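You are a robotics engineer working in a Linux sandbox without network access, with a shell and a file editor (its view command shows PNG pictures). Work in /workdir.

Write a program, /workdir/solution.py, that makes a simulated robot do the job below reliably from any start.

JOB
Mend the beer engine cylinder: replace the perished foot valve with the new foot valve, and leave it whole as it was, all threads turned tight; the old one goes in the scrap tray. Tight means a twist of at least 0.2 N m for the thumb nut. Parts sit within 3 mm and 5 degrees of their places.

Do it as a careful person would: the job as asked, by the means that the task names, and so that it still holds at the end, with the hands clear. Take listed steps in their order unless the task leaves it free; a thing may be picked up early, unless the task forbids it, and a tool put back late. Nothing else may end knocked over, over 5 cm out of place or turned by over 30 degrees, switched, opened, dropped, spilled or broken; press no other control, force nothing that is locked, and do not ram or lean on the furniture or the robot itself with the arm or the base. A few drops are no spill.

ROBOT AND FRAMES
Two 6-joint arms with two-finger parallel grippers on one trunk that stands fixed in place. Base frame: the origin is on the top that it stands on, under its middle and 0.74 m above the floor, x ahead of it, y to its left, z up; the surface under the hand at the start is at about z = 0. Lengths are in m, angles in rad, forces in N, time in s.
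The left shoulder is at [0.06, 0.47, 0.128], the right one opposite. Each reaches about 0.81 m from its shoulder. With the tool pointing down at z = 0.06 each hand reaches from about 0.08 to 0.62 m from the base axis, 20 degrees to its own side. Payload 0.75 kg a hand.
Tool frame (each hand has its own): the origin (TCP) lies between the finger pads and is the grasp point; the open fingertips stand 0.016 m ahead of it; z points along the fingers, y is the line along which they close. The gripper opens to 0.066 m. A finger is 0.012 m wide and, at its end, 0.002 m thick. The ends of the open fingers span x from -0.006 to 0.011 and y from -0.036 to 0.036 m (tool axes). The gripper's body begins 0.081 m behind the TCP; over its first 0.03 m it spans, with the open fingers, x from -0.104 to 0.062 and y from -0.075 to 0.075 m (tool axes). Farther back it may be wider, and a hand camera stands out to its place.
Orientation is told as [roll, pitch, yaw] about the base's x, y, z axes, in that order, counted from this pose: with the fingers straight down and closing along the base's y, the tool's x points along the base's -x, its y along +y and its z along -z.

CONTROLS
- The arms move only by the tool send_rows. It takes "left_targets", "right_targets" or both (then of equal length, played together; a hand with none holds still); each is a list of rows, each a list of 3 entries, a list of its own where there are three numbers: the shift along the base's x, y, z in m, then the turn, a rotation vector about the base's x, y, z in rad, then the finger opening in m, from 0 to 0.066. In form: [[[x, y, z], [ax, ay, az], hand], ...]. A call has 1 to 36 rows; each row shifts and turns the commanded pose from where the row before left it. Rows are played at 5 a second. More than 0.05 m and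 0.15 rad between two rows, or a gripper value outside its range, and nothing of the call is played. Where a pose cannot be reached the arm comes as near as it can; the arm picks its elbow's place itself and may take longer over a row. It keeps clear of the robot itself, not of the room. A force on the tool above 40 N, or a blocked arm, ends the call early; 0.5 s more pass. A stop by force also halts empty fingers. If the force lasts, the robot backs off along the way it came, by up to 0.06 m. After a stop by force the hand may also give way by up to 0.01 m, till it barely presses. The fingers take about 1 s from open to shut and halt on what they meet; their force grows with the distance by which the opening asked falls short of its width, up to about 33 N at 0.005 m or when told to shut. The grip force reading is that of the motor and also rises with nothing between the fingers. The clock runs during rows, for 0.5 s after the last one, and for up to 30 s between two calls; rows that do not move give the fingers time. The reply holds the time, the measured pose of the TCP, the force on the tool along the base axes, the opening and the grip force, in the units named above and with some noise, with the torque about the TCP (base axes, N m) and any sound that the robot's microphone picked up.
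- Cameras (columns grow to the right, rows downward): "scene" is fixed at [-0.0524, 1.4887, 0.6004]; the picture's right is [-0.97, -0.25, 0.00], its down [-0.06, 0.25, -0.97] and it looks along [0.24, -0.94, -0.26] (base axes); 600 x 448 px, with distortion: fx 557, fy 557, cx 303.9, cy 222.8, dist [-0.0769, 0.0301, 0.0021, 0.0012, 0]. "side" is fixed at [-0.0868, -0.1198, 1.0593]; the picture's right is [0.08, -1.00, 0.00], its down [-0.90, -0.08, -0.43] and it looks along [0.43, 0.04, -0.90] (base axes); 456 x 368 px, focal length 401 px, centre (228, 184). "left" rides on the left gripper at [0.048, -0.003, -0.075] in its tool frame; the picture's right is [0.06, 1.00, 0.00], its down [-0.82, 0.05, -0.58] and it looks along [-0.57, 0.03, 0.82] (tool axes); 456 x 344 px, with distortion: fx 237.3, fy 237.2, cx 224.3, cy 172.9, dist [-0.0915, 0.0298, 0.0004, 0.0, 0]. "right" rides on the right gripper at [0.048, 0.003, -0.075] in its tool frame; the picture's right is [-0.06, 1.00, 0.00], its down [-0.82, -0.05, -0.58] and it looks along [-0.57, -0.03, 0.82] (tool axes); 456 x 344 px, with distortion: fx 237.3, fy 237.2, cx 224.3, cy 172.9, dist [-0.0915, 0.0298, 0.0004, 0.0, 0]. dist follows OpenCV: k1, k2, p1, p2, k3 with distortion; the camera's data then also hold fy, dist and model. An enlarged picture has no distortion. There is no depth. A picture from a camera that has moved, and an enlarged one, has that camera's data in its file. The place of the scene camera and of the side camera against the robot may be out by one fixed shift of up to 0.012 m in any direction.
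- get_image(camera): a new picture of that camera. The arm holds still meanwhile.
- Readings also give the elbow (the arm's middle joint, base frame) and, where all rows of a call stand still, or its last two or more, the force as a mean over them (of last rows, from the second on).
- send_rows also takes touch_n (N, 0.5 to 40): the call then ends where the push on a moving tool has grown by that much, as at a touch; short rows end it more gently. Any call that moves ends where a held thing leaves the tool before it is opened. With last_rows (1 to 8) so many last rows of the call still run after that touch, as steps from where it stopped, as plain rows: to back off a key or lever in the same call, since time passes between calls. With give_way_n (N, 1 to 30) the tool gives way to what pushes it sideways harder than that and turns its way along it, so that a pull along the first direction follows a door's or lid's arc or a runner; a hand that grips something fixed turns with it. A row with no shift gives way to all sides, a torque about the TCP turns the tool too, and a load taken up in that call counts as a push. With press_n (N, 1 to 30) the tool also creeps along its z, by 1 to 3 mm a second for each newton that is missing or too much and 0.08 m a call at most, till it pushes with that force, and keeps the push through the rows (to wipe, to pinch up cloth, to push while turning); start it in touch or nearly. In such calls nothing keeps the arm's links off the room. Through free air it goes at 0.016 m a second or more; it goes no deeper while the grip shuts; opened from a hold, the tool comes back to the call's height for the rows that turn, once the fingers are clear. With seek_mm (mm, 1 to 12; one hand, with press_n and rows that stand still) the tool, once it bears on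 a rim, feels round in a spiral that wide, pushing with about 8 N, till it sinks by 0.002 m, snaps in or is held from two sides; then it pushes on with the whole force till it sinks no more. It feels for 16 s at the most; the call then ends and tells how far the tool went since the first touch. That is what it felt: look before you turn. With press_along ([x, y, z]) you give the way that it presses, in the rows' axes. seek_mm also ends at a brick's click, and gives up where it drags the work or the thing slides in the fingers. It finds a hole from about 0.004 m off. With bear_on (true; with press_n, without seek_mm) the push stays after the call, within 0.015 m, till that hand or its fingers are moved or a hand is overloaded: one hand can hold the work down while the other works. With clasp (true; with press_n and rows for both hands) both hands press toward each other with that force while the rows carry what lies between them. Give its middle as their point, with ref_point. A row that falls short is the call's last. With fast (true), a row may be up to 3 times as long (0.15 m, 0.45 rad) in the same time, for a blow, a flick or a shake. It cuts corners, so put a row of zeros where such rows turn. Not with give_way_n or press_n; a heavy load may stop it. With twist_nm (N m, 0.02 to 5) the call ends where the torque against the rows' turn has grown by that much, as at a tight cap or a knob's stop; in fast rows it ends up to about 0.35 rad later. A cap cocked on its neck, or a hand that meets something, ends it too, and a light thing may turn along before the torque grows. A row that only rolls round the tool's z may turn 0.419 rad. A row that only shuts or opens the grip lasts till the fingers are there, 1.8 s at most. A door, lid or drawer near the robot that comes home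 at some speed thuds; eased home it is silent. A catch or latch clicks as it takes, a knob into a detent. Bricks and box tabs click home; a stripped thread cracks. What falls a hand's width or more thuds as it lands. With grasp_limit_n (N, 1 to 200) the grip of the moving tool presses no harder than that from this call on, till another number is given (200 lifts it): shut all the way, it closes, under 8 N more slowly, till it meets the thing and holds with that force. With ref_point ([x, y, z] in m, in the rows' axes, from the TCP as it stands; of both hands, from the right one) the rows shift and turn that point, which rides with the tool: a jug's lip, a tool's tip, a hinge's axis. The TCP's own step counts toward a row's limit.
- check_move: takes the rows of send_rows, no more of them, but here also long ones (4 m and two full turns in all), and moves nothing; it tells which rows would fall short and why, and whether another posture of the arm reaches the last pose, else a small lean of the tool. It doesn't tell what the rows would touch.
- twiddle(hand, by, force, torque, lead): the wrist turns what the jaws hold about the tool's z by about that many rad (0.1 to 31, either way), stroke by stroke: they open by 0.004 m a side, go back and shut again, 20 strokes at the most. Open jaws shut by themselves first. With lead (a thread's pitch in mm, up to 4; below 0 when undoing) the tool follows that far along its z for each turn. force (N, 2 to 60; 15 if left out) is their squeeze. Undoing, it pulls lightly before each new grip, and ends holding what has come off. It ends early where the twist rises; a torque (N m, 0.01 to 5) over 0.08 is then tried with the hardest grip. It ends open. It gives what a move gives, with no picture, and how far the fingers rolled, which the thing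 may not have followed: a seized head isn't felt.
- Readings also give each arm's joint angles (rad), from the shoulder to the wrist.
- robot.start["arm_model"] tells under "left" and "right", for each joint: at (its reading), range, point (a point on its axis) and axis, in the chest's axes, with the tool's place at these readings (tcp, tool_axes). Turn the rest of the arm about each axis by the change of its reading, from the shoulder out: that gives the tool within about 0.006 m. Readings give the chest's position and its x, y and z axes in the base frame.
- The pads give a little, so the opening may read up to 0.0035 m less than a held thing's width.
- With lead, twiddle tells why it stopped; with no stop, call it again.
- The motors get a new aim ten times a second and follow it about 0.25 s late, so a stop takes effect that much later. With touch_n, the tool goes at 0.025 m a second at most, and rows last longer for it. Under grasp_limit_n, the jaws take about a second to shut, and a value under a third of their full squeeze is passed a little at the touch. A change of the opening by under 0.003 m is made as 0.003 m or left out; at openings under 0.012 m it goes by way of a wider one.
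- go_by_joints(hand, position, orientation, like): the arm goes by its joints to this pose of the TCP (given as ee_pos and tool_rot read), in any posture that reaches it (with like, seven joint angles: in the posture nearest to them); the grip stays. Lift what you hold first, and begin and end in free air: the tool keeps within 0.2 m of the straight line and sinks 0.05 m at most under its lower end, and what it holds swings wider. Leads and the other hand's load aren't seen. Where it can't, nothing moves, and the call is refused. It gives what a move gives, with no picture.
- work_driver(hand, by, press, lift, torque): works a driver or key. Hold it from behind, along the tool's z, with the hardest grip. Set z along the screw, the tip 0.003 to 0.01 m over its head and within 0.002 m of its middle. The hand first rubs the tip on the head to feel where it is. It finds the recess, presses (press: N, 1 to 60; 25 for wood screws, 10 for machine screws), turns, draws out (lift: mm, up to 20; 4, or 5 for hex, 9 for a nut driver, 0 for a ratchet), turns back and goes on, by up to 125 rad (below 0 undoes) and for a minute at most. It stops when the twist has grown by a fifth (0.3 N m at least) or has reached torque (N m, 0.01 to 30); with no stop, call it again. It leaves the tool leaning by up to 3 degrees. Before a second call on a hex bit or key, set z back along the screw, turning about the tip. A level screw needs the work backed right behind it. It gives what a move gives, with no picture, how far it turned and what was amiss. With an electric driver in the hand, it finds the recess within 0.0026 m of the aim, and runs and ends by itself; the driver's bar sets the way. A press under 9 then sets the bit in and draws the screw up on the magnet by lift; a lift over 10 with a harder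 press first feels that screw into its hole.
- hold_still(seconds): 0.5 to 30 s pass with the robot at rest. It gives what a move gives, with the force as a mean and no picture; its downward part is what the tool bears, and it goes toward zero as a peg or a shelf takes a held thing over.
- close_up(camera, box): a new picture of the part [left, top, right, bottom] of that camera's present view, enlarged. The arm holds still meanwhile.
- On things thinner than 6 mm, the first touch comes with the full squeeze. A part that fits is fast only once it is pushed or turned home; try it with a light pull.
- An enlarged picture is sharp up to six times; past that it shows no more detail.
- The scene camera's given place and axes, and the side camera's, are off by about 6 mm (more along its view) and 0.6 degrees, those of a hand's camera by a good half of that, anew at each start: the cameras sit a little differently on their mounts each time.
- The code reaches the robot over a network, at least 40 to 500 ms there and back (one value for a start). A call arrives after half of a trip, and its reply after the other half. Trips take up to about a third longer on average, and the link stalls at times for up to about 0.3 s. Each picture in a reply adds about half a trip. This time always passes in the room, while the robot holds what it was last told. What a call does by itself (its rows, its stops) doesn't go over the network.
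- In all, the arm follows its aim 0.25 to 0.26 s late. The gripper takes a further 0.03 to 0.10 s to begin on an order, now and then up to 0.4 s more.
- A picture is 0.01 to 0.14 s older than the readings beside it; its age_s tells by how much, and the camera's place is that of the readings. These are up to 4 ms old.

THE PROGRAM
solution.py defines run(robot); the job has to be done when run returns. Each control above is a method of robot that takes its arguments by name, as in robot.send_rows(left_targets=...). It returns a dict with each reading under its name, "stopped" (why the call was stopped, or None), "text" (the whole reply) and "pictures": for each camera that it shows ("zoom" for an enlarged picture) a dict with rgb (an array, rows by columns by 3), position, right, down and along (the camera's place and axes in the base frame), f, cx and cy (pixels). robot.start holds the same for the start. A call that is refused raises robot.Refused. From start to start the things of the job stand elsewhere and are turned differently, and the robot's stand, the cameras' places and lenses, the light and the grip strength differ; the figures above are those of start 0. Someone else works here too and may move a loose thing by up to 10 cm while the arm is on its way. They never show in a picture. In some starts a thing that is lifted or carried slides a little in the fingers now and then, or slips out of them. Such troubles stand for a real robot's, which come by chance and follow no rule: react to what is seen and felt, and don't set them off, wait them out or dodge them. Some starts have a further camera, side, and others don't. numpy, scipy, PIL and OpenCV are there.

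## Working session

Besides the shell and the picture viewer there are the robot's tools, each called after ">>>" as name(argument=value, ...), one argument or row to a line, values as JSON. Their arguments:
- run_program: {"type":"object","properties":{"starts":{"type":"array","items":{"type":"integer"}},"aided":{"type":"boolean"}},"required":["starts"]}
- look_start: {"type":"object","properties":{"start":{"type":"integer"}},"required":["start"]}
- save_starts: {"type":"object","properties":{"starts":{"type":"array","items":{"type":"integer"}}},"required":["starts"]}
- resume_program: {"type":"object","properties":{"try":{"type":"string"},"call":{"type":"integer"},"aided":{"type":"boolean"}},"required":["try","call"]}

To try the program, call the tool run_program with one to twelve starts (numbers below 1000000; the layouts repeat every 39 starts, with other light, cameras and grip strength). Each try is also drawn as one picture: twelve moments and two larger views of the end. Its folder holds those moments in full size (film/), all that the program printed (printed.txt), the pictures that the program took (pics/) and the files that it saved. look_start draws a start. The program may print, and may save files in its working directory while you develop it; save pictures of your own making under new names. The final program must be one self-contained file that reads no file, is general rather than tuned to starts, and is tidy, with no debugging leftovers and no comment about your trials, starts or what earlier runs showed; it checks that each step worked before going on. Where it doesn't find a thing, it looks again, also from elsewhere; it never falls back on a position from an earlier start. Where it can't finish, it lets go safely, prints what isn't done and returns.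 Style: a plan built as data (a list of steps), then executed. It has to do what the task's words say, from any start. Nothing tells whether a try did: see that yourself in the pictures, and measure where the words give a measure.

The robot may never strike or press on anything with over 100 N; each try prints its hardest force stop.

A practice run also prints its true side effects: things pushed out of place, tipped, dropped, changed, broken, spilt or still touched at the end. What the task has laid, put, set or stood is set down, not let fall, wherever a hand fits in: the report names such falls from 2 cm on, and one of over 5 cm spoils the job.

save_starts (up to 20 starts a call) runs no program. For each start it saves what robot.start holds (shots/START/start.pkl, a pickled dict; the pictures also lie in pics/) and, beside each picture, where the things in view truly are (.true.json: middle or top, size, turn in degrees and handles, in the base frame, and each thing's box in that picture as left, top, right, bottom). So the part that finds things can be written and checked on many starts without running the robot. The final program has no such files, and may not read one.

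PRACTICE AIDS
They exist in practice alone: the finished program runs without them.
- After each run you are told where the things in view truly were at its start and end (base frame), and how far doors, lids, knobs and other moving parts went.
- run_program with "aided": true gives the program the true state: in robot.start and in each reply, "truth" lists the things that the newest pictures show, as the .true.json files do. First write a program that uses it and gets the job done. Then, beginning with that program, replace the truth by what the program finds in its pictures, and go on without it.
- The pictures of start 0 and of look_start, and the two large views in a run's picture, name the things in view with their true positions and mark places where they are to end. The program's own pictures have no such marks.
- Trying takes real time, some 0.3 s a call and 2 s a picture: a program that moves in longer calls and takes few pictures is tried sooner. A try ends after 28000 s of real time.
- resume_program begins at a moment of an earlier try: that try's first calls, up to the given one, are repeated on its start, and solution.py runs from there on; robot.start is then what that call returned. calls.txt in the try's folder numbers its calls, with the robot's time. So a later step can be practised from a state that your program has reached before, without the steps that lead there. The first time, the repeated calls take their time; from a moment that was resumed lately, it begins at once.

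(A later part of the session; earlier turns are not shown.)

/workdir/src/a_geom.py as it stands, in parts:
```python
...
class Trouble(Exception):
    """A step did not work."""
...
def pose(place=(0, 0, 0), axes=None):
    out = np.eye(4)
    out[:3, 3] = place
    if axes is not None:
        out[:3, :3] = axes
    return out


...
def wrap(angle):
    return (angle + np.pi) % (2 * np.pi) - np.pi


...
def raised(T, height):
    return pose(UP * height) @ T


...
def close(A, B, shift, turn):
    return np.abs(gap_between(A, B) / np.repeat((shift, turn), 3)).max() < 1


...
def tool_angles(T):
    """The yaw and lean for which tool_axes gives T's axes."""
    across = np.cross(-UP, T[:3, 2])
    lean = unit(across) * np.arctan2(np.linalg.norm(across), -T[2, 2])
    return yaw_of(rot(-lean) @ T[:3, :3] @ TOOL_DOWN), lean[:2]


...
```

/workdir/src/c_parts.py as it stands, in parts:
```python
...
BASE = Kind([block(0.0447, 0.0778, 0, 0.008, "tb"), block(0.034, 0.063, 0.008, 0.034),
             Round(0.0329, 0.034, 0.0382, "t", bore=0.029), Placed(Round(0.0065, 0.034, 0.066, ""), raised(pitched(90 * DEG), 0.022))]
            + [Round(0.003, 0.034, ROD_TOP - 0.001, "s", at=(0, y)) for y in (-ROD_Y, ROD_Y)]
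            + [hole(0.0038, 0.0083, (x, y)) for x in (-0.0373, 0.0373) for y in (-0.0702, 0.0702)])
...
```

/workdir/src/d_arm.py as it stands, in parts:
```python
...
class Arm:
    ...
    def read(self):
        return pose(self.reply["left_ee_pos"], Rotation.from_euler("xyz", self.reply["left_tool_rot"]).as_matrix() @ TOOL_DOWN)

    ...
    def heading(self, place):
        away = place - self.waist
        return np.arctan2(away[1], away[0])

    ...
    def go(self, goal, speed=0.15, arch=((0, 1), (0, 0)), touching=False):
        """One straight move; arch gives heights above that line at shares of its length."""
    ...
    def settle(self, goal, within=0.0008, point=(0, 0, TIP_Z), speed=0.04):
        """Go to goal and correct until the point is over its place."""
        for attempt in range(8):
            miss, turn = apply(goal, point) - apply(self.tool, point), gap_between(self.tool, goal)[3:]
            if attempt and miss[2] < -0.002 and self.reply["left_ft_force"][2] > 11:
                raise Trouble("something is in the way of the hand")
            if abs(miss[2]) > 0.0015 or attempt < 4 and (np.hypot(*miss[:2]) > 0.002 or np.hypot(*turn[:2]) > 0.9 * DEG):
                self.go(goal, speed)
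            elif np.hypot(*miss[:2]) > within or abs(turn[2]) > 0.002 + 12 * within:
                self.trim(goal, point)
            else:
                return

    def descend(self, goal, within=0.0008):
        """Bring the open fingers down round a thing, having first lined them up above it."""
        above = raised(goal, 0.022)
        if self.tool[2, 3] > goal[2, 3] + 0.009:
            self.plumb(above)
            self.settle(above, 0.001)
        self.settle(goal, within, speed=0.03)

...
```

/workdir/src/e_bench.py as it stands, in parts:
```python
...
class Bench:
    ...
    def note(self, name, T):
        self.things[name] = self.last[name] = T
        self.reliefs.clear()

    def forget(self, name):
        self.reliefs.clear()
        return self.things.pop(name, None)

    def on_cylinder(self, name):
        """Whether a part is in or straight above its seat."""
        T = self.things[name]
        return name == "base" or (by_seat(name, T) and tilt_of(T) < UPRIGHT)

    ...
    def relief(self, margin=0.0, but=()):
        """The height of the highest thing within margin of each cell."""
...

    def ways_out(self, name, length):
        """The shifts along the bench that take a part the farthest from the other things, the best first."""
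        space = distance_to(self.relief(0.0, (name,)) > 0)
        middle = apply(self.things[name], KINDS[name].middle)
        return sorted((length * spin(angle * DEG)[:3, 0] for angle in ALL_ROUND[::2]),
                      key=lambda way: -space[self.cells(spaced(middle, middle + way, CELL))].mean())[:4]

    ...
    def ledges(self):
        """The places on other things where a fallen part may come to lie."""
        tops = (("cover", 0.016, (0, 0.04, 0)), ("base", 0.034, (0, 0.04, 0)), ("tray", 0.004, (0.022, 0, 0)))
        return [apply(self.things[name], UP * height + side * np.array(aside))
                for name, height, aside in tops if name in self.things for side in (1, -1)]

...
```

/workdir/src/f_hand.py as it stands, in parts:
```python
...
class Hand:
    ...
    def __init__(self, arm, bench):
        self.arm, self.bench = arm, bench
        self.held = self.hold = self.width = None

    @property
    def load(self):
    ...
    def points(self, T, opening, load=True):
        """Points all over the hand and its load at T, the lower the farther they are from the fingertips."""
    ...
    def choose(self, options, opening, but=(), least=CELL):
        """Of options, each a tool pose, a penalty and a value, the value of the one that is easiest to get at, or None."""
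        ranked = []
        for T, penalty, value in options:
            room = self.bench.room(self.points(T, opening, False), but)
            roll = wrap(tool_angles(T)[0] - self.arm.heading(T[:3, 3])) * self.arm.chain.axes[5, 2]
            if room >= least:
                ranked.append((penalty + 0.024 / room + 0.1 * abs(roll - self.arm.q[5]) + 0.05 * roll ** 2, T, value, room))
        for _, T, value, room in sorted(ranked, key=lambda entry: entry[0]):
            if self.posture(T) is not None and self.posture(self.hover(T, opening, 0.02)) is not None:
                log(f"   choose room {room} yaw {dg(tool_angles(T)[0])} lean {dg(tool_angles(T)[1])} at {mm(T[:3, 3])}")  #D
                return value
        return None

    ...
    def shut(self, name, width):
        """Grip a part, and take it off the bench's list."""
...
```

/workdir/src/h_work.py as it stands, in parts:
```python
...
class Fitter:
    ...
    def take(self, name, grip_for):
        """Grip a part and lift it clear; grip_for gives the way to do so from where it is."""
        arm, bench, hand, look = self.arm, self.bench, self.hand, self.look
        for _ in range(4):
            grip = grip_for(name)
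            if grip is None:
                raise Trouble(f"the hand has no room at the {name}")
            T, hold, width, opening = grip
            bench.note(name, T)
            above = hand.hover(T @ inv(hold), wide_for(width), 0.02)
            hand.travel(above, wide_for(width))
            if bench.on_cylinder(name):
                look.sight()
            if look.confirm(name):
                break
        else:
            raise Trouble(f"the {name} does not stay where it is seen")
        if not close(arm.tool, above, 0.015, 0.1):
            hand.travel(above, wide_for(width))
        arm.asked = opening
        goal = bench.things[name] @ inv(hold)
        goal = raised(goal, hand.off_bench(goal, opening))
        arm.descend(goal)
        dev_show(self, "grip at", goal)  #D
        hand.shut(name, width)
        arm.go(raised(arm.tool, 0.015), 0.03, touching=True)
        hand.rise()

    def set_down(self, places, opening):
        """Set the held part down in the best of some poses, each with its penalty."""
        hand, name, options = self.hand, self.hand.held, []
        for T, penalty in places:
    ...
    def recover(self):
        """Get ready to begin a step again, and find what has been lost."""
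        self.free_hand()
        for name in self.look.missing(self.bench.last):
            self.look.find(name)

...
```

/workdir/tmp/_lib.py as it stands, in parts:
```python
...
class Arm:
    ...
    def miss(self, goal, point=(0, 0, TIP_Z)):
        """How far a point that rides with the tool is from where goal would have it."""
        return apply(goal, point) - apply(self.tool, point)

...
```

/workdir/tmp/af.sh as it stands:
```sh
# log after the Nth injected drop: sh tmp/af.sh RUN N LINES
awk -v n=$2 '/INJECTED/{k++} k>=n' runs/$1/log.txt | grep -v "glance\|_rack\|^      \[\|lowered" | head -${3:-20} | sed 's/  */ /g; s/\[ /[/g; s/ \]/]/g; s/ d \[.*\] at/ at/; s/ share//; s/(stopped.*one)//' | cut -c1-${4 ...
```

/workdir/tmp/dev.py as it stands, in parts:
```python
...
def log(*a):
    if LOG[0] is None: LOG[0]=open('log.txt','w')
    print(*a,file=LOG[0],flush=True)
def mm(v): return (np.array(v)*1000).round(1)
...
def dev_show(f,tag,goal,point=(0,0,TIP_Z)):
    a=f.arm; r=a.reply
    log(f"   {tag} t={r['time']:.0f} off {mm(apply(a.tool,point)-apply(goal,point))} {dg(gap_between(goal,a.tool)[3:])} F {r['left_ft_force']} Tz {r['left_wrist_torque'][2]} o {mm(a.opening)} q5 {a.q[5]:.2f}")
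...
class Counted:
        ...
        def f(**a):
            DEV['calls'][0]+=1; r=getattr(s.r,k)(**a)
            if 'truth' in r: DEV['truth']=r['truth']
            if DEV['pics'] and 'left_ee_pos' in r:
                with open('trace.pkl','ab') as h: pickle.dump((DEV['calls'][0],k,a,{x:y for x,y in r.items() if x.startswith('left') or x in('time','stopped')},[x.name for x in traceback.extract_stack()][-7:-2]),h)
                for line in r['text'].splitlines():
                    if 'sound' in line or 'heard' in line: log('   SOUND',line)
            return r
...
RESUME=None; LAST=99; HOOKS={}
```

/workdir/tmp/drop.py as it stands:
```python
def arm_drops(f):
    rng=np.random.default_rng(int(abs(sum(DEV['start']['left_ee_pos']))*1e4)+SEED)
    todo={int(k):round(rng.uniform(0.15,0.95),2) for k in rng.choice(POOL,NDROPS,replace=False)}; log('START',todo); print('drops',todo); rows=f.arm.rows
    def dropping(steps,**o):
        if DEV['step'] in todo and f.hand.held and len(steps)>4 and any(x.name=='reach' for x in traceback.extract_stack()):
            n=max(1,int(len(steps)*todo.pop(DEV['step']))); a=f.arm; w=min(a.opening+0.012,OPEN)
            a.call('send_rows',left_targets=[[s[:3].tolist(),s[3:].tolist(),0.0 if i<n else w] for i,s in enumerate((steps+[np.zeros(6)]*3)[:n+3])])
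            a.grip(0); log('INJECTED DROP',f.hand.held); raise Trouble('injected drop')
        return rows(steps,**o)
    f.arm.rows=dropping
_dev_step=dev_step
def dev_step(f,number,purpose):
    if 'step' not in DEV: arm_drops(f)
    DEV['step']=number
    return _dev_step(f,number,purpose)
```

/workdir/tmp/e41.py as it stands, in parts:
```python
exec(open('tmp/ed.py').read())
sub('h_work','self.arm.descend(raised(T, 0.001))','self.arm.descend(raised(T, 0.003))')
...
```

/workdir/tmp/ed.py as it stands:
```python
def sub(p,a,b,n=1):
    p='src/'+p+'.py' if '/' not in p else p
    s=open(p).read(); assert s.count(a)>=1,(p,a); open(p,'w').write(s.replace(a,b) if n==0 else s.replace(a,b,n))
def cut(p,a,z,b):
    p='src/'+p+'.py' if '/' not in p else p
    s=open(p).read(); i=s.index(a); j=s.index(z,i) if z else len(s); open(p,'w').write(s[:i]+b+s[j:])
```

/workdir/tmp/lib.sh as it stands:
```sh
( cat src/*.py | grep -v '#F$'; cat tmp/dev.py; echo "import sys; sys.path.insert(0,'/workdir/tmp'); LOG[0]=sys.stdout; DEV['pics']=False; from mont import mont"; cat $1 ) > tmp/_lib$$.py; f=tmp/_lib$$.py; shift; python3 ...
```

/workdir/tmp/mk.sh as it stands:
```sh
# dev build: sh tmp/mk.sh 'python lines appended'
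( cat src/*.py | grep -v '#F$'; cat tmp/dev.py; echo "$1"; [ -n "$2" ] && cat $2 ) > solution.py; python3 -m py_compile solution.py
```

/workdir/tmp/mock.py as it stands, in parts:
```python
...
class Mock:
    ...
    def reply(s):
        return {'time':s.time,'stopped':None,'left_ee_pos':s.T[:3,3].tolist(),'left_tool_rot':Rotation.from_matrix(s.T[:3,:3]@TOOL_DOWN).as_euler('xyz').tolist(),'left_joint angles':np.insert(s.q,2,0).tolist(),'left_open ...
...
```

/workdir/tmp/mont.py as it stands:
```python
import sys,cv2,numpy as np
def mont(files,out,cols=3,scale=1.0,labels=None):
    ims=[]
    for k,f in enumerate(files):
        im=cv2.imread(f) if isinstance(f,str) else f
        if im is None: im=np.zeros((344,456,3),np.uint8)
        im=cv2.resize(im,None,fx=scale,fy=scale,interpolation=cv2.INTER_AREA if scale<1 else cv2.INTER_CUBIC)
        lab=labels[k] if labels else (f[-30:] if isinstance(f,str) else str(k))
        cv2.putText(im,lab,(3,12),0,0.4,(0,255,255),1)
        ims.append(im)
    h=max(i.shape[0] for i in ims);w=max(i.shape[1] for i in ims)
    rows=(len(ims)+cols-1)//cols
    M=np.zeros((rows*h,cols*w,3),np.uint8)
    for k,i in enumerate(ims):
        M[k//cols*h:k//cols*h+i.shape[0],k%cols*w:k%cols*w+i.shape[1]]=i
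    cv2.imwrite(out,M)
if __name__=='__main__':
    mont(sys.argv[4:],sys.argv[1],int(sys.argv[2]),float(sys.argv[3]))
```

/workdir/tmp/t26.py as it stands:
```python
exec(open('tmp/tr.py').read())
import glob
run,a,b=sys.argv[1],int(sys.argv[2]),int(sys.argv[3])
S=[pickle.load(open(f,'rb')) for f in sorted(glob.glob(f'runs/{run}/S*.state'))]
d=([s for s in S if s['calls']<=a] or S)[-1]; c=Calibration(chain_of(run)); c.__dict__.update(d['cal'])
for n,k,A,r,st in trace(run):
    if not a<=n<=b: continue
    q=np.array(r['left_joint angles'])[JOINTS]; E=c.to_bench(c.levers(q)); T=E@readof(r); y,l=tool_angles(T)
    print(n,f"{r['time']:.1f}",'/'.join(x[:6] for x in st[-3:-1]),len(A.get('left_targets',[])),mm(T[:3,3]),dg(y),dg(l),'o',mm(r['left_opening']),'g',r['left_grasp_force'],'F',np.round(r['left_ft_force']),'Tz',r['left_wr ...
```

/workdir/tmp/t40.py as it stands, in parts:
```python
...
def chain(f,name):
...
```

```bash
cd /workdir && cat tmp/tc.sh; sh tmp/tc.sh 047_start16 138 160; grep -n "STOP" runs/047_start16/log.txt | cut -c1-500
```

```text
sh tmp/lib.sh tmp/t26.py "$@" | sed 's/  */ /g; s/\[ /[/g; s/ \]/]/g'
138 269.6 go/droppi 1 [-248.8 17.7 15.6] -135.4 [30.5 -30.9] o 42.0 g 0.0 F [-4. -7. 13.] Tz 0.09 q5 -0.27 
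139 270.4 go/droppi 1 [-248.8 17.8 15.6] -135.4 [30.5 -30.9] o 41.8 g 0.0 F [-5. -7. 20.] Tz 0.03 q5 -0.28 
140 271.3 go/droppi 1 [-248.8 17.8 15.5] -135.4 [30.5 -30.9] o 41.8 g 0.1 F [-7. -8. 23.] Tz 0.11 q5 -0.28 
141 272.2 go/droppi 1 [-248.8 17.8 15.5] -135.2 [30.6 -30.7] o 41.8 g 0.0 F [-8. -11. 28.] Tz -0.17 q5 -0.28 
142 273.1 go/droppi 1 [-248.9 17.8 15.5] -135.2 [30.6 -30.7] o 41.8 g 0.0 F [-8. -12. 32.] Tz 0.03 q5 -0.28 
143 273.9 go/droppi 1 [-248.9 17.9 15.4] -135.2 [30.6 -30.7] o 41.8 g 0.0 F [-10. -12. 36.] Tz 0.02 q5 -0.28 
144 275.0 go/droppi 1 [-248.6 17.7 15.8] -135.2 [30.6 -30.8] o 41.8 g 0.1 F [-1. -2. 4.] Tz 0.04 q5 -0.27 STOP
145 276.3 go/droppi 3 [-249.3 15.3 56.] -134.9 [30.2 -30.7] o 42.0 g 0.1 F [1. 0. -1.] Tz 0.04 q5 -0.30 
146 279.3 go/droppi 11 [-186.4 48.4 199.1] -89.6 [-8.4 -0.5] o 65.9 g 0.0 F [-0. -2. 2.] Tz 0.01 q5 -0.03 
148 281.0 go/droppi 3 [-223.9 92.8 194.2] -101.6 [-8.2 1.9] o 65.9 g 0.1 F [-0. -2. 1.] Tz 0.03 q5 -0.05 
153 293.4 go/droppi 10 [-246. 22.2 59.] -135.0 [31. -30.4] o 42.0 g 0.1 F [1. 2. 1.] Tz 0.07 q5 -0.31 
155 295.1 go/droppi 2 [-247.7 18.9 35.6] -135.7 [30.4 -30.9] o 42.0 g 0.1 F [0. -1. 1.] Tz -0.01 q5 -0.29 
156 296.6 go/droppi 4 [-249.2 18.9 15.8] -135.0 [29.9 -31.4] o 42.0 g 0.1 F [-0. -0. 9.] Tz -0.01 q5 -0.26 
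157 297.5 go/droppi 1 [-249.1 19. 15.7] -135.0 [29.9 -31.4] o 42.0 g 0.0 F [-4. -4. 16.] Tz 0.07 q5 -0.26 
158 298.8 go/droppi 3 [-247. 19.9 48.6] -134.2 [30.8 -30.8] o 42.0 g 0.1 F [-0. 0. -2.] Tz -0.01 q5 -0.28 
159 299.7 go/droppi 1 [-246.9 20. 58.2] -134.2 [30.7 -30.8] o 42.0 g 0.1 F [-1. 0. -2.] Tz 0.07 q5 -0.29 
160 302.6 go/droppi 11 [-192.1 48.3 199.6] -91.2 [-8.6 -0.3] o 65.9 g 0.1 F [-0. -1. 2.] Tz -0.05 q5 -0.03 
88:   STOP stopped in row 1 (left hand): the force on the tool passed its limit at 42 N (the readings are from after the stop); the commanded pose is now the measured one
```

```bash
cd /workdir && cat runs/047_start17/printed.txt | cut -c1-150; grep -B4 TROUBLE runs/047_start17/log.txt | grep -v "glance\|rack" | sed 's/  */ /g' | cut -c1-150 | head -50
```

```text
drops {3: 0.91, 2: 0.74}
Trouble while trying to take off the left nut: injected drop
Trouble while trying to take off the left nut: the arm was stopped (stopped in row 1 (left hand): the force on the tool passed its limit at 40 N (the 
Trouble while trying to take off the left nut: something is in the way of the hand
Trouble while trying to take off the left nut: something is in the way of the hand
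Trouble while trying to take off the left nut: the arm was stopped (stopped in row 1 (left hand): the force on the tool passed its limit at 41 N (the 
Trouble while trying to take off the left nut: the arm was stopped (stopped in row 1 (left hand): the force on the tool passed its limit at 41 N (the 
Trouble while trying to take off the left nut: something is in the way of the hand
Trouble while trying to take off the right nut: injected drop
 pull 4.5 -4.7
 choose room 0.028 yaw -58.2 lean [-0.3 -0.8] at [-139.9 -0.4 19.2]
 SOUND heard: thud
INJECTED DROP left nut
TROUBLE injected drop t 163.6 call 99 at [-116.4 11.4 137.2] ['unscrew:1928', 'put_by:1730', 'set_down:1703', 'travel:1305', 'reach:1301', 'go:964', '
--
 choose room 0.028 yaw -60.0 lean [37.1 21.5] at [-187.7 30.9 13. ]
 choose room 0.028 yaw -60.0 lean [37.1 21.5] at [-187.7 30.9 13. ]
 [041_left_nut] share 0.60/0.58 n 441 d [-0.2 0.3 -1.4] [-2.4 -1. 0. ] at [-192.6 39.5 11.3] tilt 178.3 yaw -180.0
 STOP stopped in row 1 (left hand): the force on the tool passed its limit at 40 N (the readings are from after the stop); the commanded pose is now t
TROUBLE the arm was stopped (stopped in row 1 (left hand): the force on the tool passed its limit at 40 N (the readings are from after the stop); the 
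--
 choose room 0.028 yaw -75.0 lean [38.9 10.4] at [-190.1 29.8 13.3]
 choose room 0.028 yaw -75.0 lean [38.9 10.4] at [-190.1 29.8 13.3]
 [047_left_nut] share 0.60/0.59 n 433 d [ 0.4 0.1 -1.8] [ 0. 0.6 -0. ] at [-192.2 39.3 11.1] tilt 178.4 yaw -180.0
TROUBLE something is in the way of the hand t 232.9 call 140 at [-189.7 29.2 15.7] ['unscrew:1914', 'park:1791', 'stand_up:1780', 'take_anyhow:1772', 
--
 choose room 0.028 yaw -75.2 lean [39. 10.9] at [-189.7 29.7 13.5]
 choose room 0.028 yaw -75.2 lean [39. 10.9] at [-189.7 29.7 13.5]
 [053_left_nut] share 0.60/0.58 n 425 d [-0.2 0.4 -2.1] [ 1.3 -0.2 -0. ] at [-192.4 39.4 10.7] tilt 179.7 yaw -180.0
TROUBLE something is in the way of the hand t 255.1 call 154 at [-189.4 29.5 15.2] ['unscrew:1914', 'park:1791', 'stand_up:1780', 'take_anyhow:1772', 
--
 choose room 0.028 yaw -75.0 lean [40.3 10.9] at [-189.9 29.9 13.1]
 choose room 0.028 yaw -75.0 lean [40.3 10.9] at [-189.9 29.9 13.1]
 [059_left_nut] share 0.60/0.58 n 423 d [ 0.1 0.5 -2. ] [ 0.2 -0.2 -0. ] at [-192.3 39.6 10.6] tilt 179.8 yaw -180.0
 STOP stopped in row 1 (left hand): the force on the tool passed its limit at 41 N (the readings are from after the stop); the commanded pose is now t
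TROUBLE the arm was stopped (stopped in row 1 (left hand): the force on the tool passed its limit at 41 N (the readings are from after the stop); the 
--
 choose room 0.028 yaw -74.9 lean [40.4 10.7] at [-189.8 30. 13.2]
 choose room 0.028 yaw -74.9 lean [40.4 10.7] at [-189.8 30. 13.2]
 [065_left_nut] share 0.59/0.57 n 425 d [-0. 0.2 -1.8] [ 0.3 -0.2 -0. ] at [-192.3 39.5 10.7] tilt 179.6 yaw -180.0
 STOP stopped in row 1 (left hand): the force on the tool passed its limit at 41 N (the readings are from after the stop); the commanded pose is now t
TROUBLE the arm was stopped (stopped in row 1 (left hand): the force on the tool passed its limit at 41 N (the readings are from after the stop); the 
--
 choose room 0.028 yaw -74.8 lean [40.7 10.6] at [-189.8 29.9 13.2]
 choose room 0.028 yaw -74.8 lean [40.7 10.6] at [-189.8 29.9 13.2]
 [071_left_nut] share 0.58/0.55 n 432 d [ 0. -0.1 -0.5] [-1. -1.6 -0. ] at [-192.3 39.1 12.1] tilt 177.9 yaw -180.0
TROUBLE something is in the way of the hand t 331.9 call 207 at [-189.8 29.4 15.9] ['unscrew:1914', 'park:1791', 'stand_up:1780', 'take_anyhow:1772', 
--
 pull 6.1 -1.4
 choose room 0.028 yaw 7.4 lean [ 0.5 -0.1] at [140.8 -24. 19.6]
 SOUND heard: thud
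INJECTED DROP right nut
TROUBLE injected drop t 532.3 call 332 at [140.9 -25. 71. ] ['unscrew:1928', 'put_by:1730', 'set_down:1703', 'travel:1305', 'reach:1301', 'go:964', 'd
```

```bash
cd /workdir && sh tmp/af.sh 047_start32 2 60 | tail -42 | head -24; ls runs/047_start32/*right_nut.jpg | tail -9; echo; sh tmp/af.sh 047_start28 1 14; cat runs/047_start28/printed.txt | cut -c1-100
```

```text
INJECTED DROP right nut
TROUBLE injected drop t 310.2 call 202 at [-43.8 -52.5 204.9] ['unscrew:1928', 'put_by:1730', 'set_down:1703', 'travel:1305', 'rea
 DROPPED right nut [-45. -53.9 186.2]
 find right nut
 [045_right_nut] 0.47/0.37 n 88 at [-32.9 -60.5 18.2] tilt 96.2 yaw -0.4
 [046_right_nut] 0.30/0.28 n 78 at [83.3 -311.6 13.5] tilt 89.7 yaw 29.5
 [047_right_nut] 0.50/0.30 n 73 at [230.4 -167.7 27.8] tilt 100.6 yaw -115.2
 [048_right_nut] 0.74/0.70 n 113 at [13.4 -300.9 12.] tilt 178.3 yaw -179.9
 choose room 0.028 yaw 165.1 lean [-11.5 -42.2] at [3.9 -297.7 13.]
 choose room 0.028 yaw 165.1 lean [-11.5 -42.2] at [3.9 -297.7 13.]
 [055_right_nut] 0.55/0.53 n 384 at [12.5 -297.8 10.7] tilt 176.6 yaw -180.0
TROUBLE something is in the way of the hand t 357.0 call 223 at [2.1 -296.3 34.6] ['unscrew:1914', 'park:1791', 'stand_up:1780', '
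 choose room 0.028 yaw -179.8 lean [-0.4 -45.3] at [2.7 -297.8 12.9]
 choose room 0.028 yaw -179.8 lean [-0.4 -45.3] at [2.7 -297.8 12.9]
 [061_right_nut] 0.60/0.58 n 432 at [14.4 -294.4 10.1] tilt 178.5 yaw -180.0
TROUBLE something is in the way of the hand t 396.5 call 245 at [8.7 -292.6 33.] ['unscrew:1914', 'park:1791', 'stand_up:1780', 't
 choose room 0.028 yaw 165.2 lean [-10.7 -39.1] at [4.5 -292. 13.4]
 choose room 0.028 yaw 165.2 lean [-10.7 -39.1] at [4.5 -292. 13.4]
 [067_right_nut] 0.61/0.61 n 422 at [13. -297.9 9.5] tilt 179.3 yaw -180.0
TROUBLE something is in the way of the hand t 433.9 call 266 at [4.5 -296.5 35.9] ['unscrew:1914', 'park:1791', 'stand_up:1780', '
 choose room 0.028 yaw 164.9 lean [-10.5 -40.] at [3.4 -295.2 13.3]
 choose room 0.028 yaw 164.9 lean [-10.5 -40.] at [3.4 -295.2 13.3]
 [073_right_nut] 0.56/0.51 n 432 at [12.6 -297.8 10.5] tilt 179.3 yaw -180.0
TROUBLE something is in the way of the hand t 466.8 call 283 at [4.7 -295.5 38.] ['unscrew:1914', 'park:1791', 'stand_up:1780', 't
runs/047_start32/047_right_nut.jpg
runs/047_start32/048_right_nut.jpg
runs/047_start32/055_right_nut.jpg
runs/047_start32/061_right_nut.jpg
runs/047_start32/067_right_nut.jpg
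runs/047_start32/073_right_nut.jpg
runs/047_start32/079_right_nut.jpg
runs/047_start32/085_right_nut.jpg
runs/047_start32/091_right_nut.jpg

INJECTED DROP left nut
TROUBLE injected drop t 156.7 call 96 at [-42.7 33.2 227.7] ['unscrew:1928', 'put_by:1730', 'set_down:1703', 'travel:1305', 'reach
 DROPPED left nut [-43.6 32.1 209.3]
 find left nut
 [031_left_nut] 0.15/0.07 n 72 at [-43.8 32.9 11.2] tilt 80.9 yaw -29.2
 [032_left_nut] 0.16/0.09 n 87 at [226.1 126.3 9.3] tilt 85.9 yaw -54.5
 [033_left_nut] 0.51/0.40 n 86 at [155.3 164.7 17.8] tilt 90.5 yaw 85.3
 [034_left_nut] 0.55/0.25 n 85 at [243.1 -71.4 20.2] tilt 38.7 yaw -28.7
 [036_left_nut] 0.24/0.24 n 149 at [12.2 54.5 167.4] tilt 38.5 yaw 149.8
 [037_left_nut] 0.24/0.20 n 135 at [5.9 -35.9 178.9] tilt 86.8 yaw -147.6
 [038_left_nut] 0.29/0.27 n 92 at [-4.8 43.5 42.3] tilt 92.7 yaw 179.7
 [039_left_nut] 0.00/0.00 n 0 at [12.3 -31.5 50.1] tilt 88.0 yaw 9.0
 [040_left_nut] 0.24/0.18 n 74 at [-35.2 53.4 3.4] tilt 0.5 yaw 0.1
 [041_left_nut] 0.49/0.41 n 88 at [236.1 95. 19.1] tilt 93.0 yaw 93.1
drops {2: 0.19, 3: 0.92}
Trouble while trying to take off the left nut: injected drop
Trouble while trying to take off the left nut: the left nut was not found
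Trouble while trying to take off the left nut: dev: no more searching
Trouble while trying to take off the left nut: dev: no more searching
Trouble while trying to take off the left nut: dev: no more searching
Trouble while trying to take off the left nut: dev: no more searching
Trouble while trying to take off the left nut: dev: no more searching
Trouble while trying to take off the left nut: dev: no more searching
Not done: take off the left nut; take off the right nut; take off the cover; take out the piston; ta
```

```bash
cd /workdir && ls runs/047_start32/*glance.jpg | tail -9 | head -3; ls runs/047_start28/*glance.jpg | sed -n 9,14p; python3 tmp/mont.py tmp/m.png 3 0.9 $(ls runs/047_start32/*glance.jpg | tail -7 | head -1) runs/047_start32/048_right_nut.jpg runs/047_start32/055_right_nut.jpg runs/047_start28/035_glance.jpg runs/047_start28/036_left_nut.jpg runs/047_start28/037_left_nut.jpg
```

```text
runs/047_start32/066_glance.jpg
runs/047_start32/068_glance.jpg
runs/047_start32/072_glance.jpg
runs/047_start28/035_glance.jpg
runs/047_start28/044_glance.jpg
runs/047_start28/057_glance.jpg
runs/047_start28/066_glance.jpg
runs/047_start28/075_glance.jpg
runs/047_start28/084_glance.jpg
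```

View /workdir/tmp/m.png

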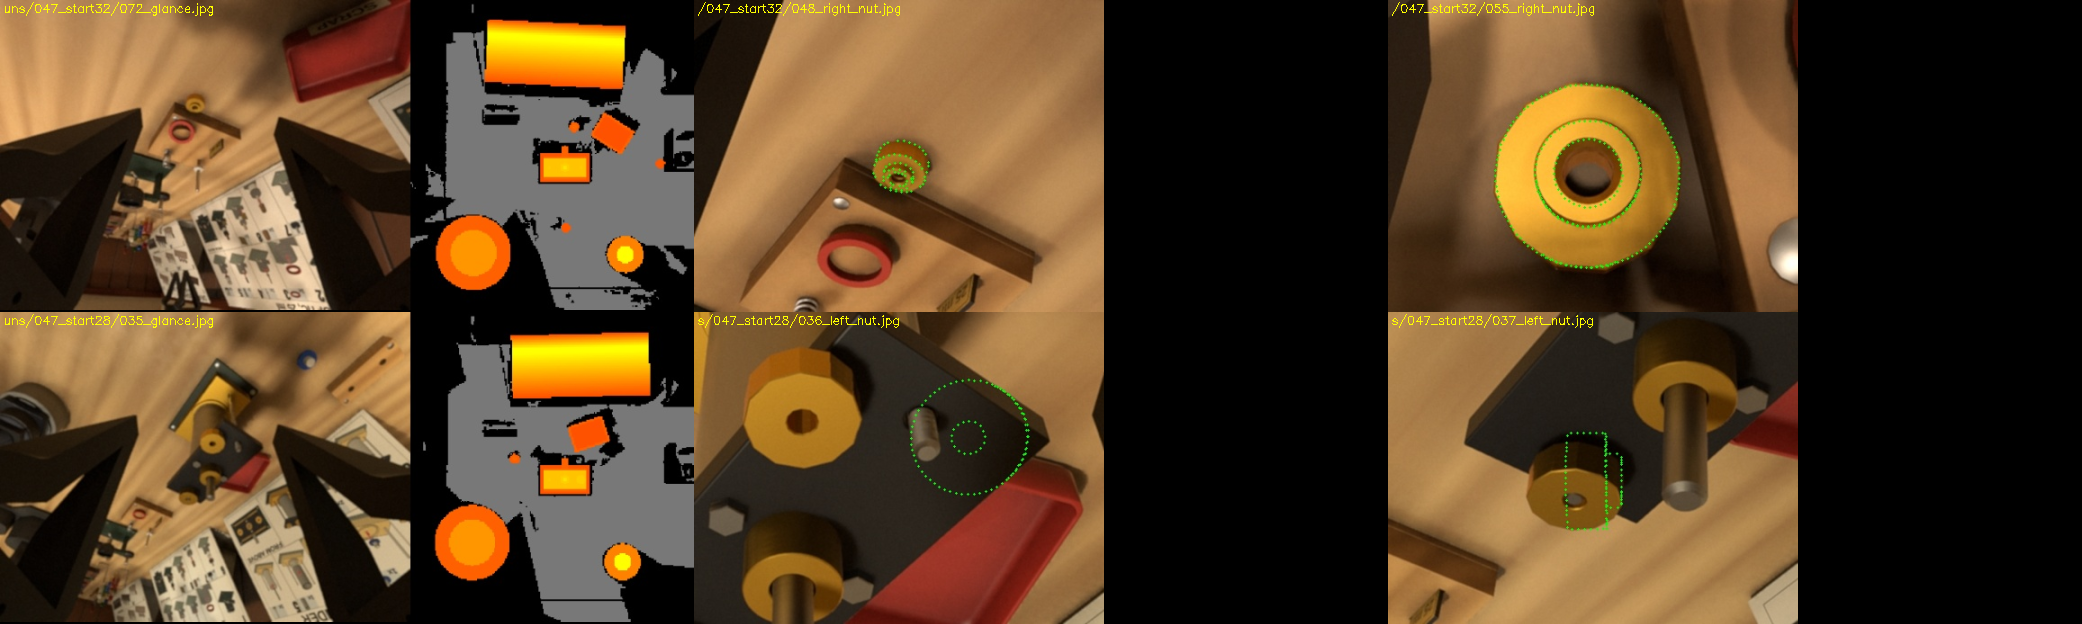

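```bash
cd /workdir && cat > tmp/e42.py <<'EOF'
exec(open('tmp/ed.py').read())
sub('d_arm','''        """Go to goal and correct until the point is over its place."""''','''        """Go to goal and correct until the point is over its place; a hand that bears on something just above stays there."""''')
sub('d_arm','''            if attempt and miss[2] < -0.002 and self.reply["left_ft_force"][2] > 11:
                raise Trouble("something is in the way of the hand")
            if abs(miss[2])''','''            if attempt and miss[2] < -0.0012 and self.reply["left_ft_force"][2] > 11:
                if miss[2] < -0.004:
                    raise Trouble("something is in the way of the hand")
                goal = raised(goal, 0.0008 - miss[2])
                log("   BEARS", mm(miss), self.reply["left_ft_force"])  #D
                self.go(goal, speed, touching=True)
            elif abs(miss[2])''')
sub('e_bench','''    def ways_out(self''','''    def clutter(self, points):
        """Of those of some points that are low, the share that is over neither bare wood nor a known thing."""
        cells = self.cells(points[points[:, 2] < 0.05])
        return (~self.bare[cells] & (self.relief(0.008)[cells] < 0)).sum() / max(len(cells[0]), 100)

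    def ways_out(self''')
sub('e_bench','''        tops = (("cover", 0.016, (0, 0.04, 0)), ("base", 0.034, (0, 0.04, 0)), ("tray", 0.004, (0.022, 0, 0)))
''','''        tops = (("cover", 0.016, (0.016, 0.038, 0)), ("cover", 0.016, (-0.016, 0.038, 0)),
                ("base", 0.034, (0, 0.04, 0)), ("tray", 0.004, (0.022, 0, 0)))
''')
sub('f_hand','''        self.held = self.hold = self.width = None
''','''        self.held = self.hold = self.width = None
        self.foiled = []
''')
sub('f_hand','''            room = self.bench.room(self.points(T, opening, False), but)
            roll = wrap(tool_angles(T)[0] - self.arm.heading(T[:3, 3])) * self.arm.chain.axes[5, 2]
            if room >= least:
''','''            points = self.points(T, opening, False)
            room = self.bench.room(points, but)
            roll = wrap(tool_angles(T)[0] - self.arm.heading(T[:3, 3])) * self.arm.chain.axes[5, 2]
            if room >= least:
                penalty += 20 * self.bench.clutter(points) + 3 * sum(close(T, other, 0.03, 0.6) for other in self.foiled)
''')
sub('f_hand','''                log(f"   choose room {room} yaw''','''                log(f"   choose room {room} clutter {self.bench.clutter(self.points(T, opening, False)):.2f} yaw''')
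sub('h_work','''        arm.descend(goal)
        dev_show(self, "grip at", goal)  #D
        hand.shut(name, width)
''','''        try:
            arm.descend(goal)
            dev_show(self, "grip at", goal)  #D
            hand.shut(name, width)
        except Trouble:
            if not bench.on_cylinder(name):
                hand.foiled.append(goal)
            raise
''')
EOF
python3 tmp/e42.py && sh tmp/mk.sh 'LAST=4; SEED=5; POOL=[2,3]; NDROPS=2' tmp/drop.py && grep -n "nf" tmp/dev.py | head
```

```text
41:def dev_trouble(f,t): log('TROUBLE',t,'t',f.arm.reply['time'],'call',DEV['calls'][0],'at',mm(f.arm.tool[:3,3]),[x.name+':'+str(x.lineno) for x in traceback.extract_tb(t.__traceback__)][1:]); DEV['nf']=DEV.get('nf',0)+('not found' in str(t))
```

>>> run_program(
  starts=[16,17,28,32],
)

```text
start 16: the program ran to its end; ended at 398 s after 230 calls; force stops 0; side effects: none; picture: runs/048_start16/film.png
truly, at the start (base frame, m): foot valve middle [0.356, 0.308, 0.017], turned 61.0 degrees; valve cage middle [0.252, 0.194, 0.047], turned -90.0 degrees; steel barrel middle [0.252, 0.194, 0.097], turned -90.0 degrees; piston middle [0.252, 0.194, 0.136], turned -90.0 degrees; top cover middle [0.252, 0.194, 0.165], turned -90.0 degrees; thumb nut middle [0.252, 0.244, 0.172], turned -90.0 degrees; thumb nut middle [0.252, 0.144, 0.172], turned -90.0 degrees; scrap tray top [0.322, -0.056, 0.004], turned -84.0 degrees; tasting glass middle [0.301, -0.611, 0.035], turned 90.0 degrees; tasting glass middle [0.213, -0.611, 0.035], turned 90.0 degrees; tasting glass middle [0.389, -0.611, 0.035], turned 90.0 degrees; red miniature middle [0.388, -0.696, 0.053], turned -90.0 degrees; leaflet middle [0.571, -0.326, 0.133], turned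 -90.0 degrees; valve spindle middle [0.327, -0.206, 0.043], turned 90.0 degrees; coil spring middle [0.269, -0.206, 0.037], turned 90.0 degrees; leaflet middle [0.57, 0.194, 0.133], turned -90.0 degrees
truly, at the end (base frame, m): foot valve middle [0.356, 0.308, 0.017], turned 61.0 degrees; valve cage middle [0.252, 0.194, 0.047], turned -90.0 degrees; steel barrel middle [0.252, 0.194, 0.098], turned -90.0 degrees; piston middle [0.252, 0.194, 0.136], turned -90.0 degrees; top cover middle [0.252, 0.194, 0.165], turned -90.0 degrees; thumb nut middle [0.055, 0.175, 0.007], turned -95.0 degrees; thumb nut middle [0.208, 0.012, 0.007], turned -56.0 degrees; scrap tray top [0.322, -0.056, 0.004], turned -84.0 degrees; scrap tray middle [0.322, -0.056, 0.013], turned -84.0 degrees; sealing ring middle [0.269, -0.148, 0.033], turned 90.0 degrees; measure badge middle [0.327, -0.15, 0.022], turned -90.0 degrees; tasting glass middle [0.301, -0.611, 0.035], turned 90.0 degrees; coil spring middle [0.269, -0.206, 0.037], turned 90.0 degrees; tasting glass middle [0.213, -0.611, 0.035], turned 90.0 degrees; tasting glass middle [0.389, -0.611, 0.035], turned 90.0 degrees; valve spindle middle [0.327, -0.206, 0.043], turned 90.0 degrees
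drops {3: 0.45, 2: 0.58}
Trouble while trying to take off the left nut: injected drop
Trouble while trying to take off the right nut: injected drop

start 17: the program ran to its end; ended at 489 s after 293 calls; force stops 0; side effects: none; picture: runs/048_start17/film.png
truly, at the start (base frame, m): foot valve middle [0.294, 0.319, 0.017], turned -180.0 degrees; valve cage middle [0.251, 0.19, 0.047], turned -89.0 degrees; steel barrel middle [0.251, 0.19, 0.097], turned -89.0 degrees; piston middle [0.251, 0.19, 0.136], turned -89.0 degrees; top cover middle [0.251, 0.19, 0.165], turned -89.0 degrees; thumb nut middle [0.25, 0.24, 0.172], turned -89.0 degrees; thumb nut middle [0.253, 0.14, 0.172], turned -89.0 degrees; scrap tray top [0.331, 0.038, 0.004], turned 112.0 degrees; tasting glass middle [0.318, -0.614, 0.035], turned 91.0 degrees; tasting glass middle [0.23, -0.616, 0.035], turned 91.0 degrees; tasting glass middle [0.406, -0.612, 0.035], turned 91.0 degrees; red miniature middle [0.407, -0.697, 0.053], turned -89.0 degrees; valve spindle middle [0.336, -0.208, 0.043], turned 91.0 degrees; coil spring middle [0.278, -0.209, 0.037], turned 91.0 degrees; leaflet middle [0.582, -0.322, 0.133], turned -89.0 degrees; blue miniature middle [0.409, -0.763, 0.053], turned -89.0 degrees
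truly, at the end (base frame, m): foot valve middle [0.294, 0.319, 0.017], turned -180.0 degrees; valve cage middle [0.251, 0.19, 0.047], turned -89.0 degrees; steel barrel middle [0.251, 0.19, 0.098], turned -89.0 degrees; piston middle [0.251, 0.19, 0.136], turned -89.0 degrees; top cover middle [0.252, 0.19, 0.165], turned -89.0 degrees; thumb nut middle [0.299, 0.412, 0.007], turned -67.0 degrees; thumb nut middle [0.05, 0.222, 0.007], turned -82.0 degrees; scrap tray top [0.331, 0.038, 0.004], turned 112.0 degrees; tasting glass middle [0.318, -0.614, 0.035], turned 91.0 degrees; tasting glass middle [0.23, -0.616, 0.035], turned 91.0 degrees; scrap tray middle [0.331, 0.038, 0.013], turned 112.0 degrees; tasting glass middle [0.406, -0.612, 0.035], turned 91.0 degrees; red miniature middle [0.407, -0.697, 0.053], turned -89.0 degrees; valve spindle middle [0.336, -0.208, 0.043], turned 91.0 degrees; coil spring middle [0.278, -0.209, 0.037], turned 91.0 degrees; leaflet middle [0.582, -0.322, 0.133], turned -89.0 degrees
drops {3: 0.91, 2: 0.74}
Trouble while trying to take off the left nut: injected drop
Trouble while trying to take off the right nut: injected drop

start 28: the program ran to its end; ended at 587 s after 320 calls; force stops 0; side effects: none; picture: runs/048_start28/film.png
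truly, at the start (base frame, m): foot valve middle [0.328, 0.345, 0.017], turned -142.0 degrees; valve cage middle [0.266, 0.186, 0.047], turned -89.0 degrees; steel barrel middle [0.266, 0.186, 0.097], turned -89.0 degrees; piston middle [0.266, 0.186, 0.136], turned -89.0 degrees; top cover middle [0.266, 0.186, 0.165], turned -89.0 degrees; thumb nut middle [0.266, 0.236, 0.172], turned -89.0 degrees; thumb nut middle [0.267, 0.136, 0.172], turned -89.0 degrees; scrap tray top [0.409, 0.114, 0.004], turned -71.0 degrees; tasting glass middle [0.324, -0.619, 0.035], turned 91.0 degrees; tasting glass middle [0.236, -0.62, 0.035], turned 91.0 degrees; tasting glass middle [0.412, -0.618, 0.035], turned 91.0 degrees; red miniature middle [0.412, -0.703, 0.053], turned -89.0 degrees; valve spindle middle [0.346, -0.213, 0.043], turned 91.0 degrees; coil spring middle [0.288, -0.214, 0.037], turned 91.0 degrees; leaflet middle [0.591, -0.331, 0.133], turned -89.0 degrees; blue miniature middle [0.413, -0.769, 0.053], turned -89.0 degrees
truly, at the end (base frame, m): foot valve middle [0.328, 0.345, 0.017], turned -142.0 degrees; valve cage middle [0.266, 0.186, 0.047], turned -89.0 degrees; steel barrel middle [0.266, 0.186, 0.098], turned -89.0 degrees; piston middle [0.266, 0.186, 0.136], turned -89.0 degrees; top cover middle [0.266, 0.186, 0.165], turned -89.0 degrees; thumb nut middle [0.301, 0.411, 0.007], turned 7.0 degrees; thumb nut middle [0.023, 0.229, 0.007], turned 69.0 degrees; scrap tray top [0.409, 0.114, 0.004], turned -71.0 degrees; tasting glass middle [0.324, -0.619, 0.035], turned 91.0 degrees; tasting glass middle [0.236, -0.62, 0.035], turned 91.0 degrees; tasting glass middle [0.412, -0.618, 0.035], turned 91.0 degrees; red miniature middle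 [0.412, -0.703, 0.053], turned -89.0 degrees; valve spindle middle [0.346, -0.213, 0.043], turned 91.0 degrees; coil spring middle [0.288, -0.214, 0.037], turned 91.0 degrees; leaflet middle [0.591, -0.331, 0.133], turned -89.0 degrees; blue miniature middle [0.413, -0.769, 0.053], turned -89.0 degrees
drops {2: 0.19, 3: 0.92}
Trouble while trying to take off the left nut: injected drop
Trouble while trying to take off the right nut: injected drop

start 32: the program ran to its end; ended at 387 s after 239 calls; force stops 0; side effects: none; picture: runs/048_start32/film.png
truly, at the start (base frame, m): foot valve middle [0.416, 0.128, 0.017], turned -167.0 degrees; steel barrel middle [0.294, 0.166, 0.097], turned -96.0 degrees; piston middle [0.294, 0.166, 0.136], turned -96.0 degrees; top cover middle [0.294, 0.166, 0.165], turned -96.0 degrees; thumb nut middle [0.299, 0.216, 0.172], turned -96.0 degrees; thumb nut middle [0.289, 0.117, 0.172], turned -96.0 degrees; scrap tray top [0.385, 0.007, 0.004], turned -128.0 degrees; leaflet middle [0.561, -0.382, 0.133], turned -96.0 degrees; tasting glass middle [0.352, -0.648, 0.035], turned 84.0 degrees; tasting glass middle [0.264, -0.64, 0.035], turned 84.0 degrees; valve spindle middle [0.33, -0.239, 0.043], turned 84.0 degrees; red miniature middle [0.342, -0.733, 0.053], turned -96.0 degrees; coil spring middle [0.272, -0.233, 0.037], turned 84.0 degrees; tasting glass middle [0.176, -0.631, 0.035], turned 84.0 degrees; measure badge middle [0.336, -0.183, 0.022], turned -96.0 degrees; sealing ring middle [0.278, -0.176, 0.033], turned 84.0 degrees
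truly, at the end (base frame, m): foot valve middle [0.416, 0.128, 0.017], turned -167.0 degrees; valve cage middle [0.294, 0.166, 0.047], turned -96.0 degrees; steel barrel middle [0.294, 0.166, 0.098], turned -96.0 degrees; piston middle [0.294, 0.166, 0.136], turned -96.0 degrees; top cover middle [0.294, 0.166, 0.165], turned -96.0 degrees; thumb nut middle [0.392, 0.225, 0.007], turned -133.0 degrees; thumb nut middle [0.312, 0.39, 0.007], turned 93.0 degrees; scrap tray top [0.385, 0.007, 0.004], turned -128.0 degrees; leaflet middle [0.561, -0.382, 0.133], turned -96.0 degrees; tasting glass middle [0.352, -0.648, 0.035], turned 84.0 degrees; tasting glass middle [0.264, -0.64, 0.035], turned 84.0 degrees; valve spindle middle [0.33, -0.239, 0.043], turned 84.0 degrees; red miniature middle [0.342, -0.733, 0.053], turned -96.0 degrees; coil spring middle [0.272, -0.233, 0.037], turned 84.0 degrees; tasting glass middle [0.176, -0.631, 0.035], turned 84.0 degrees; measure badge middle [0.336, -0.183, 0.022], turned -96.0 degrees
drops {3: 0.22, 2: 0.67}
Trouble while trying to take off the left nut: injected drop
Trouble while trying to take off the right nut: injected drop
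```

```bash
cd /workdir; grep -c BEARS runs/048*/log.txt; grep -h "BEARS\|clutter 0.[0-9][1-9]\|clutter 0.[1-9]" runs/048*/log.txt | head -20; sh tmp/af.sh 048_start28 1 24;  sh tmp/af.sh 048_start32 2 12
```

```text
runs/048_start16/log.txt:0
runs/048_start17/log.txt:2
runs/048_start28/log.txt:0
runs/048_start32/log.txt:0
   BEARS [-1.2  3.5 -2.2] [4.5, -10.0, 16.7]
   choose room 0.028 clutter 0.02 yaw 44.4 lean [-29.2  30. ] at [ 58.8 226.6  16.3]
   choose room 0.008 clutter 0.20 yaw 60.0 lean [-36.1  20.8] at [ 99.3 -47.8  13.1]
   choose room 0.008 clutter 0.20 yaw 60.0 lean [-36.1  20.8] at [ 99.3 -47.8  13.1]
   BEARS [ 0.7  0.6 -2. ] [-6.5, 6.4, 13.2]
   choose room 0.028 clutter 0.01 yaw -0.3 lean [ 0. -0.] at [-199.7   37.1   18.9]
   choose room 0.001 clutter 0.01 yaw -59.9 lean [4.9 2.4] at [109.9  -6.   17.8]
   choose room 0.001 clutter 0.01 yaw -59.9 lean [4.9 2.4] at [109.9  -6.   17.8]
   choose room 0.02 clutter 0.01 yaw -57.0 lean [-1.7 -1.1] at [128.  -30.1  42. ]
   choose room 0.008 clutter 0.22 yaw -30.1 lean [ 0. -0.] at [93.2 67.5 18.2]
INJECTED DROP left nut
TROUBLE injected drop t 182.7 call 104 at [-41.2 32.4 237.3] ['unscrew:1946', 'put_by:1748', 'set_down:1721', 'travel:1318', 'reac
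 DROPPED left nut [-42.4 30.7 219.4]
 find left nut
 [045_left_nut] 0.14/0.04 n 80 at [-43.5 32.4 12.2] tilt 94.1 yaw 153.8
 [046_left_nut] 0.51/0.39 n 103 at [155.9 146.4 17.] tilt 88.8 yaw 87.2
 [047_left_nut] 0.68/0.36 n 86 at [129.9 162.3 7.7] tilt 54.0 yaw -0.3
 [048_left_nut] 0.20/0.17 n 81 at [40.9 69.1 0.6] tilt 37.6 yaw 27.0
 [050_left_nut] 0.24/0.20 n 159 at [6.7 52. 175.5] tilt 89.4 yaw 93.3
 [051_left_nut] 0.32/0.29 n 151 at [7.9 -33.2 179.3] tilt 86.8 yaw -147.0
 [052_left_nut] 0.24/0.23 n 143 at [13.2 53.7 166.1] tilt 38.8 yaw 150.2
 [053_left_nut] 0.29/0.27 n 71 at [13.1 43.4 46.] tilt 93.9 yaw -1.3
 [054_left_nut] 0.20/0.17 n 109 at [-39.3 -43.4 39.8] tilt 49.3 yaw 152.3
 [055_left_nut] 0.24/0.20 n 94 at [-35.5 62.4 9.6] tilt 36.2 yaw 122.6
 [056_left_nut] 0.24/0.23 n 79 at [27.6 69.1 6.] tilt 92.5 yaw -118.0
 [057_left_nut] 0.28/0.22 n 75 at [140.3 237.9 8.] tilt 0.2 yaw 0.1
 [058_left_nut] 0.29/0.27 n 70 at [-34. 59.3 4.1] tilt 44.6 yaw 120.0
 [060_left_nut] 0.40/0.33 n 144 at [25.4 61.1 187.6] tilt 91.0 yaw 92.1
 [061_left_nut] 0.60/0.30 n 119 at [-7. -24.8 177.7] tilt 41.0 yaw -0.0
 [062_left_nut] 0.29/0.24 n 151 at [-14.7 58.5 186.5] tilt 93.7 yaw 92.8
 [063_left_nut] 0.52/0.24 n 114 at [5.9 64.5 50.1] tilt 98.9 yaw 89.7
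 [064_left_nut] 0.28/0.26 n 84 at [13.4 -41.9 41.7] tilt 32.3 yaw -178.6
 [065_left_nut] 0.41/0.33 n 87 at [-37.8 17.7 15.2] tilt 78.6 yaw 169.2
 [066_left_nut] 0.71/0.68 n 133 at [-210.6 92.4 13.] tilt 178.5 yaw 180.0
INJECTED DROP right nut
TROUBLE injected drop t 277.2 call 175 at [-43.1 -67.9 202.9] ['unscrew:1946', 'put_by:1748', 'set_down:1721', 'travel:1318', 'rea
 DROPPED right nut [-43.2 -67.6 184.]
 find right nut
 [037_right_nut] 0.47/0.38 n 89 at [-32.4 -61.6 15.7] tilt 95.7 yaw 0.1
 [038_right_nut] 0.76/0.72 n 137 at [-33.7 -226.5 11.3] tilt 179.2 yaw -180.0
 [040_right_nut] 0.58/0.53 n 208 at [-33.8 -224.2 11.5] tilt 178.1 yaw -180.0
 choose room 0.028 clutter 0.00 yaw 134.7 lean [-28. -29.1] at [-41.4 -217.4 13.6]
 choose room 0.028 clutter 0.00 yaw 134.7 lean [-28. -29.1] at [-41.4 -217.4 13.6]
 [046_right_nut] 0.60/0.60 n 401 at [-32.7 -223.4 10.8] tilt 178.0 yaw -180.0
 grip at t=325 off [0.5 -0.4 1.3] [-0.3 -0.1 0.2] F [-1.6, 4.2, 5.5] Tz -0.05 o 41.4 q5 -1.68
 shut on right nut: 22.8
```

```bash
cd /workdir && sed -n 1,60p tmp/dev.py | cut -c1-220 | grep -n "def dev_begin" -A16; cat > tmp/x3.py <<'EOF'
def h(f):
    f.bench.note(NAME,pose(np.array(AT)/1000)); f.bench.forget(NAME); f.look.landmark=BASE.solids; f.arm.asked=0.0; f.hand.foiled=[]; f.recover()
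HOOKS={RESUME[1]:h}
EOF
sh tmp/mk.sh 'RESUME=("047_start28",2); LAST=3; NAME="left nut"; AT=(-43.6,32.1,209.3)' tmp/x3.py
```

```text
60:def dev_begin(robot):
```

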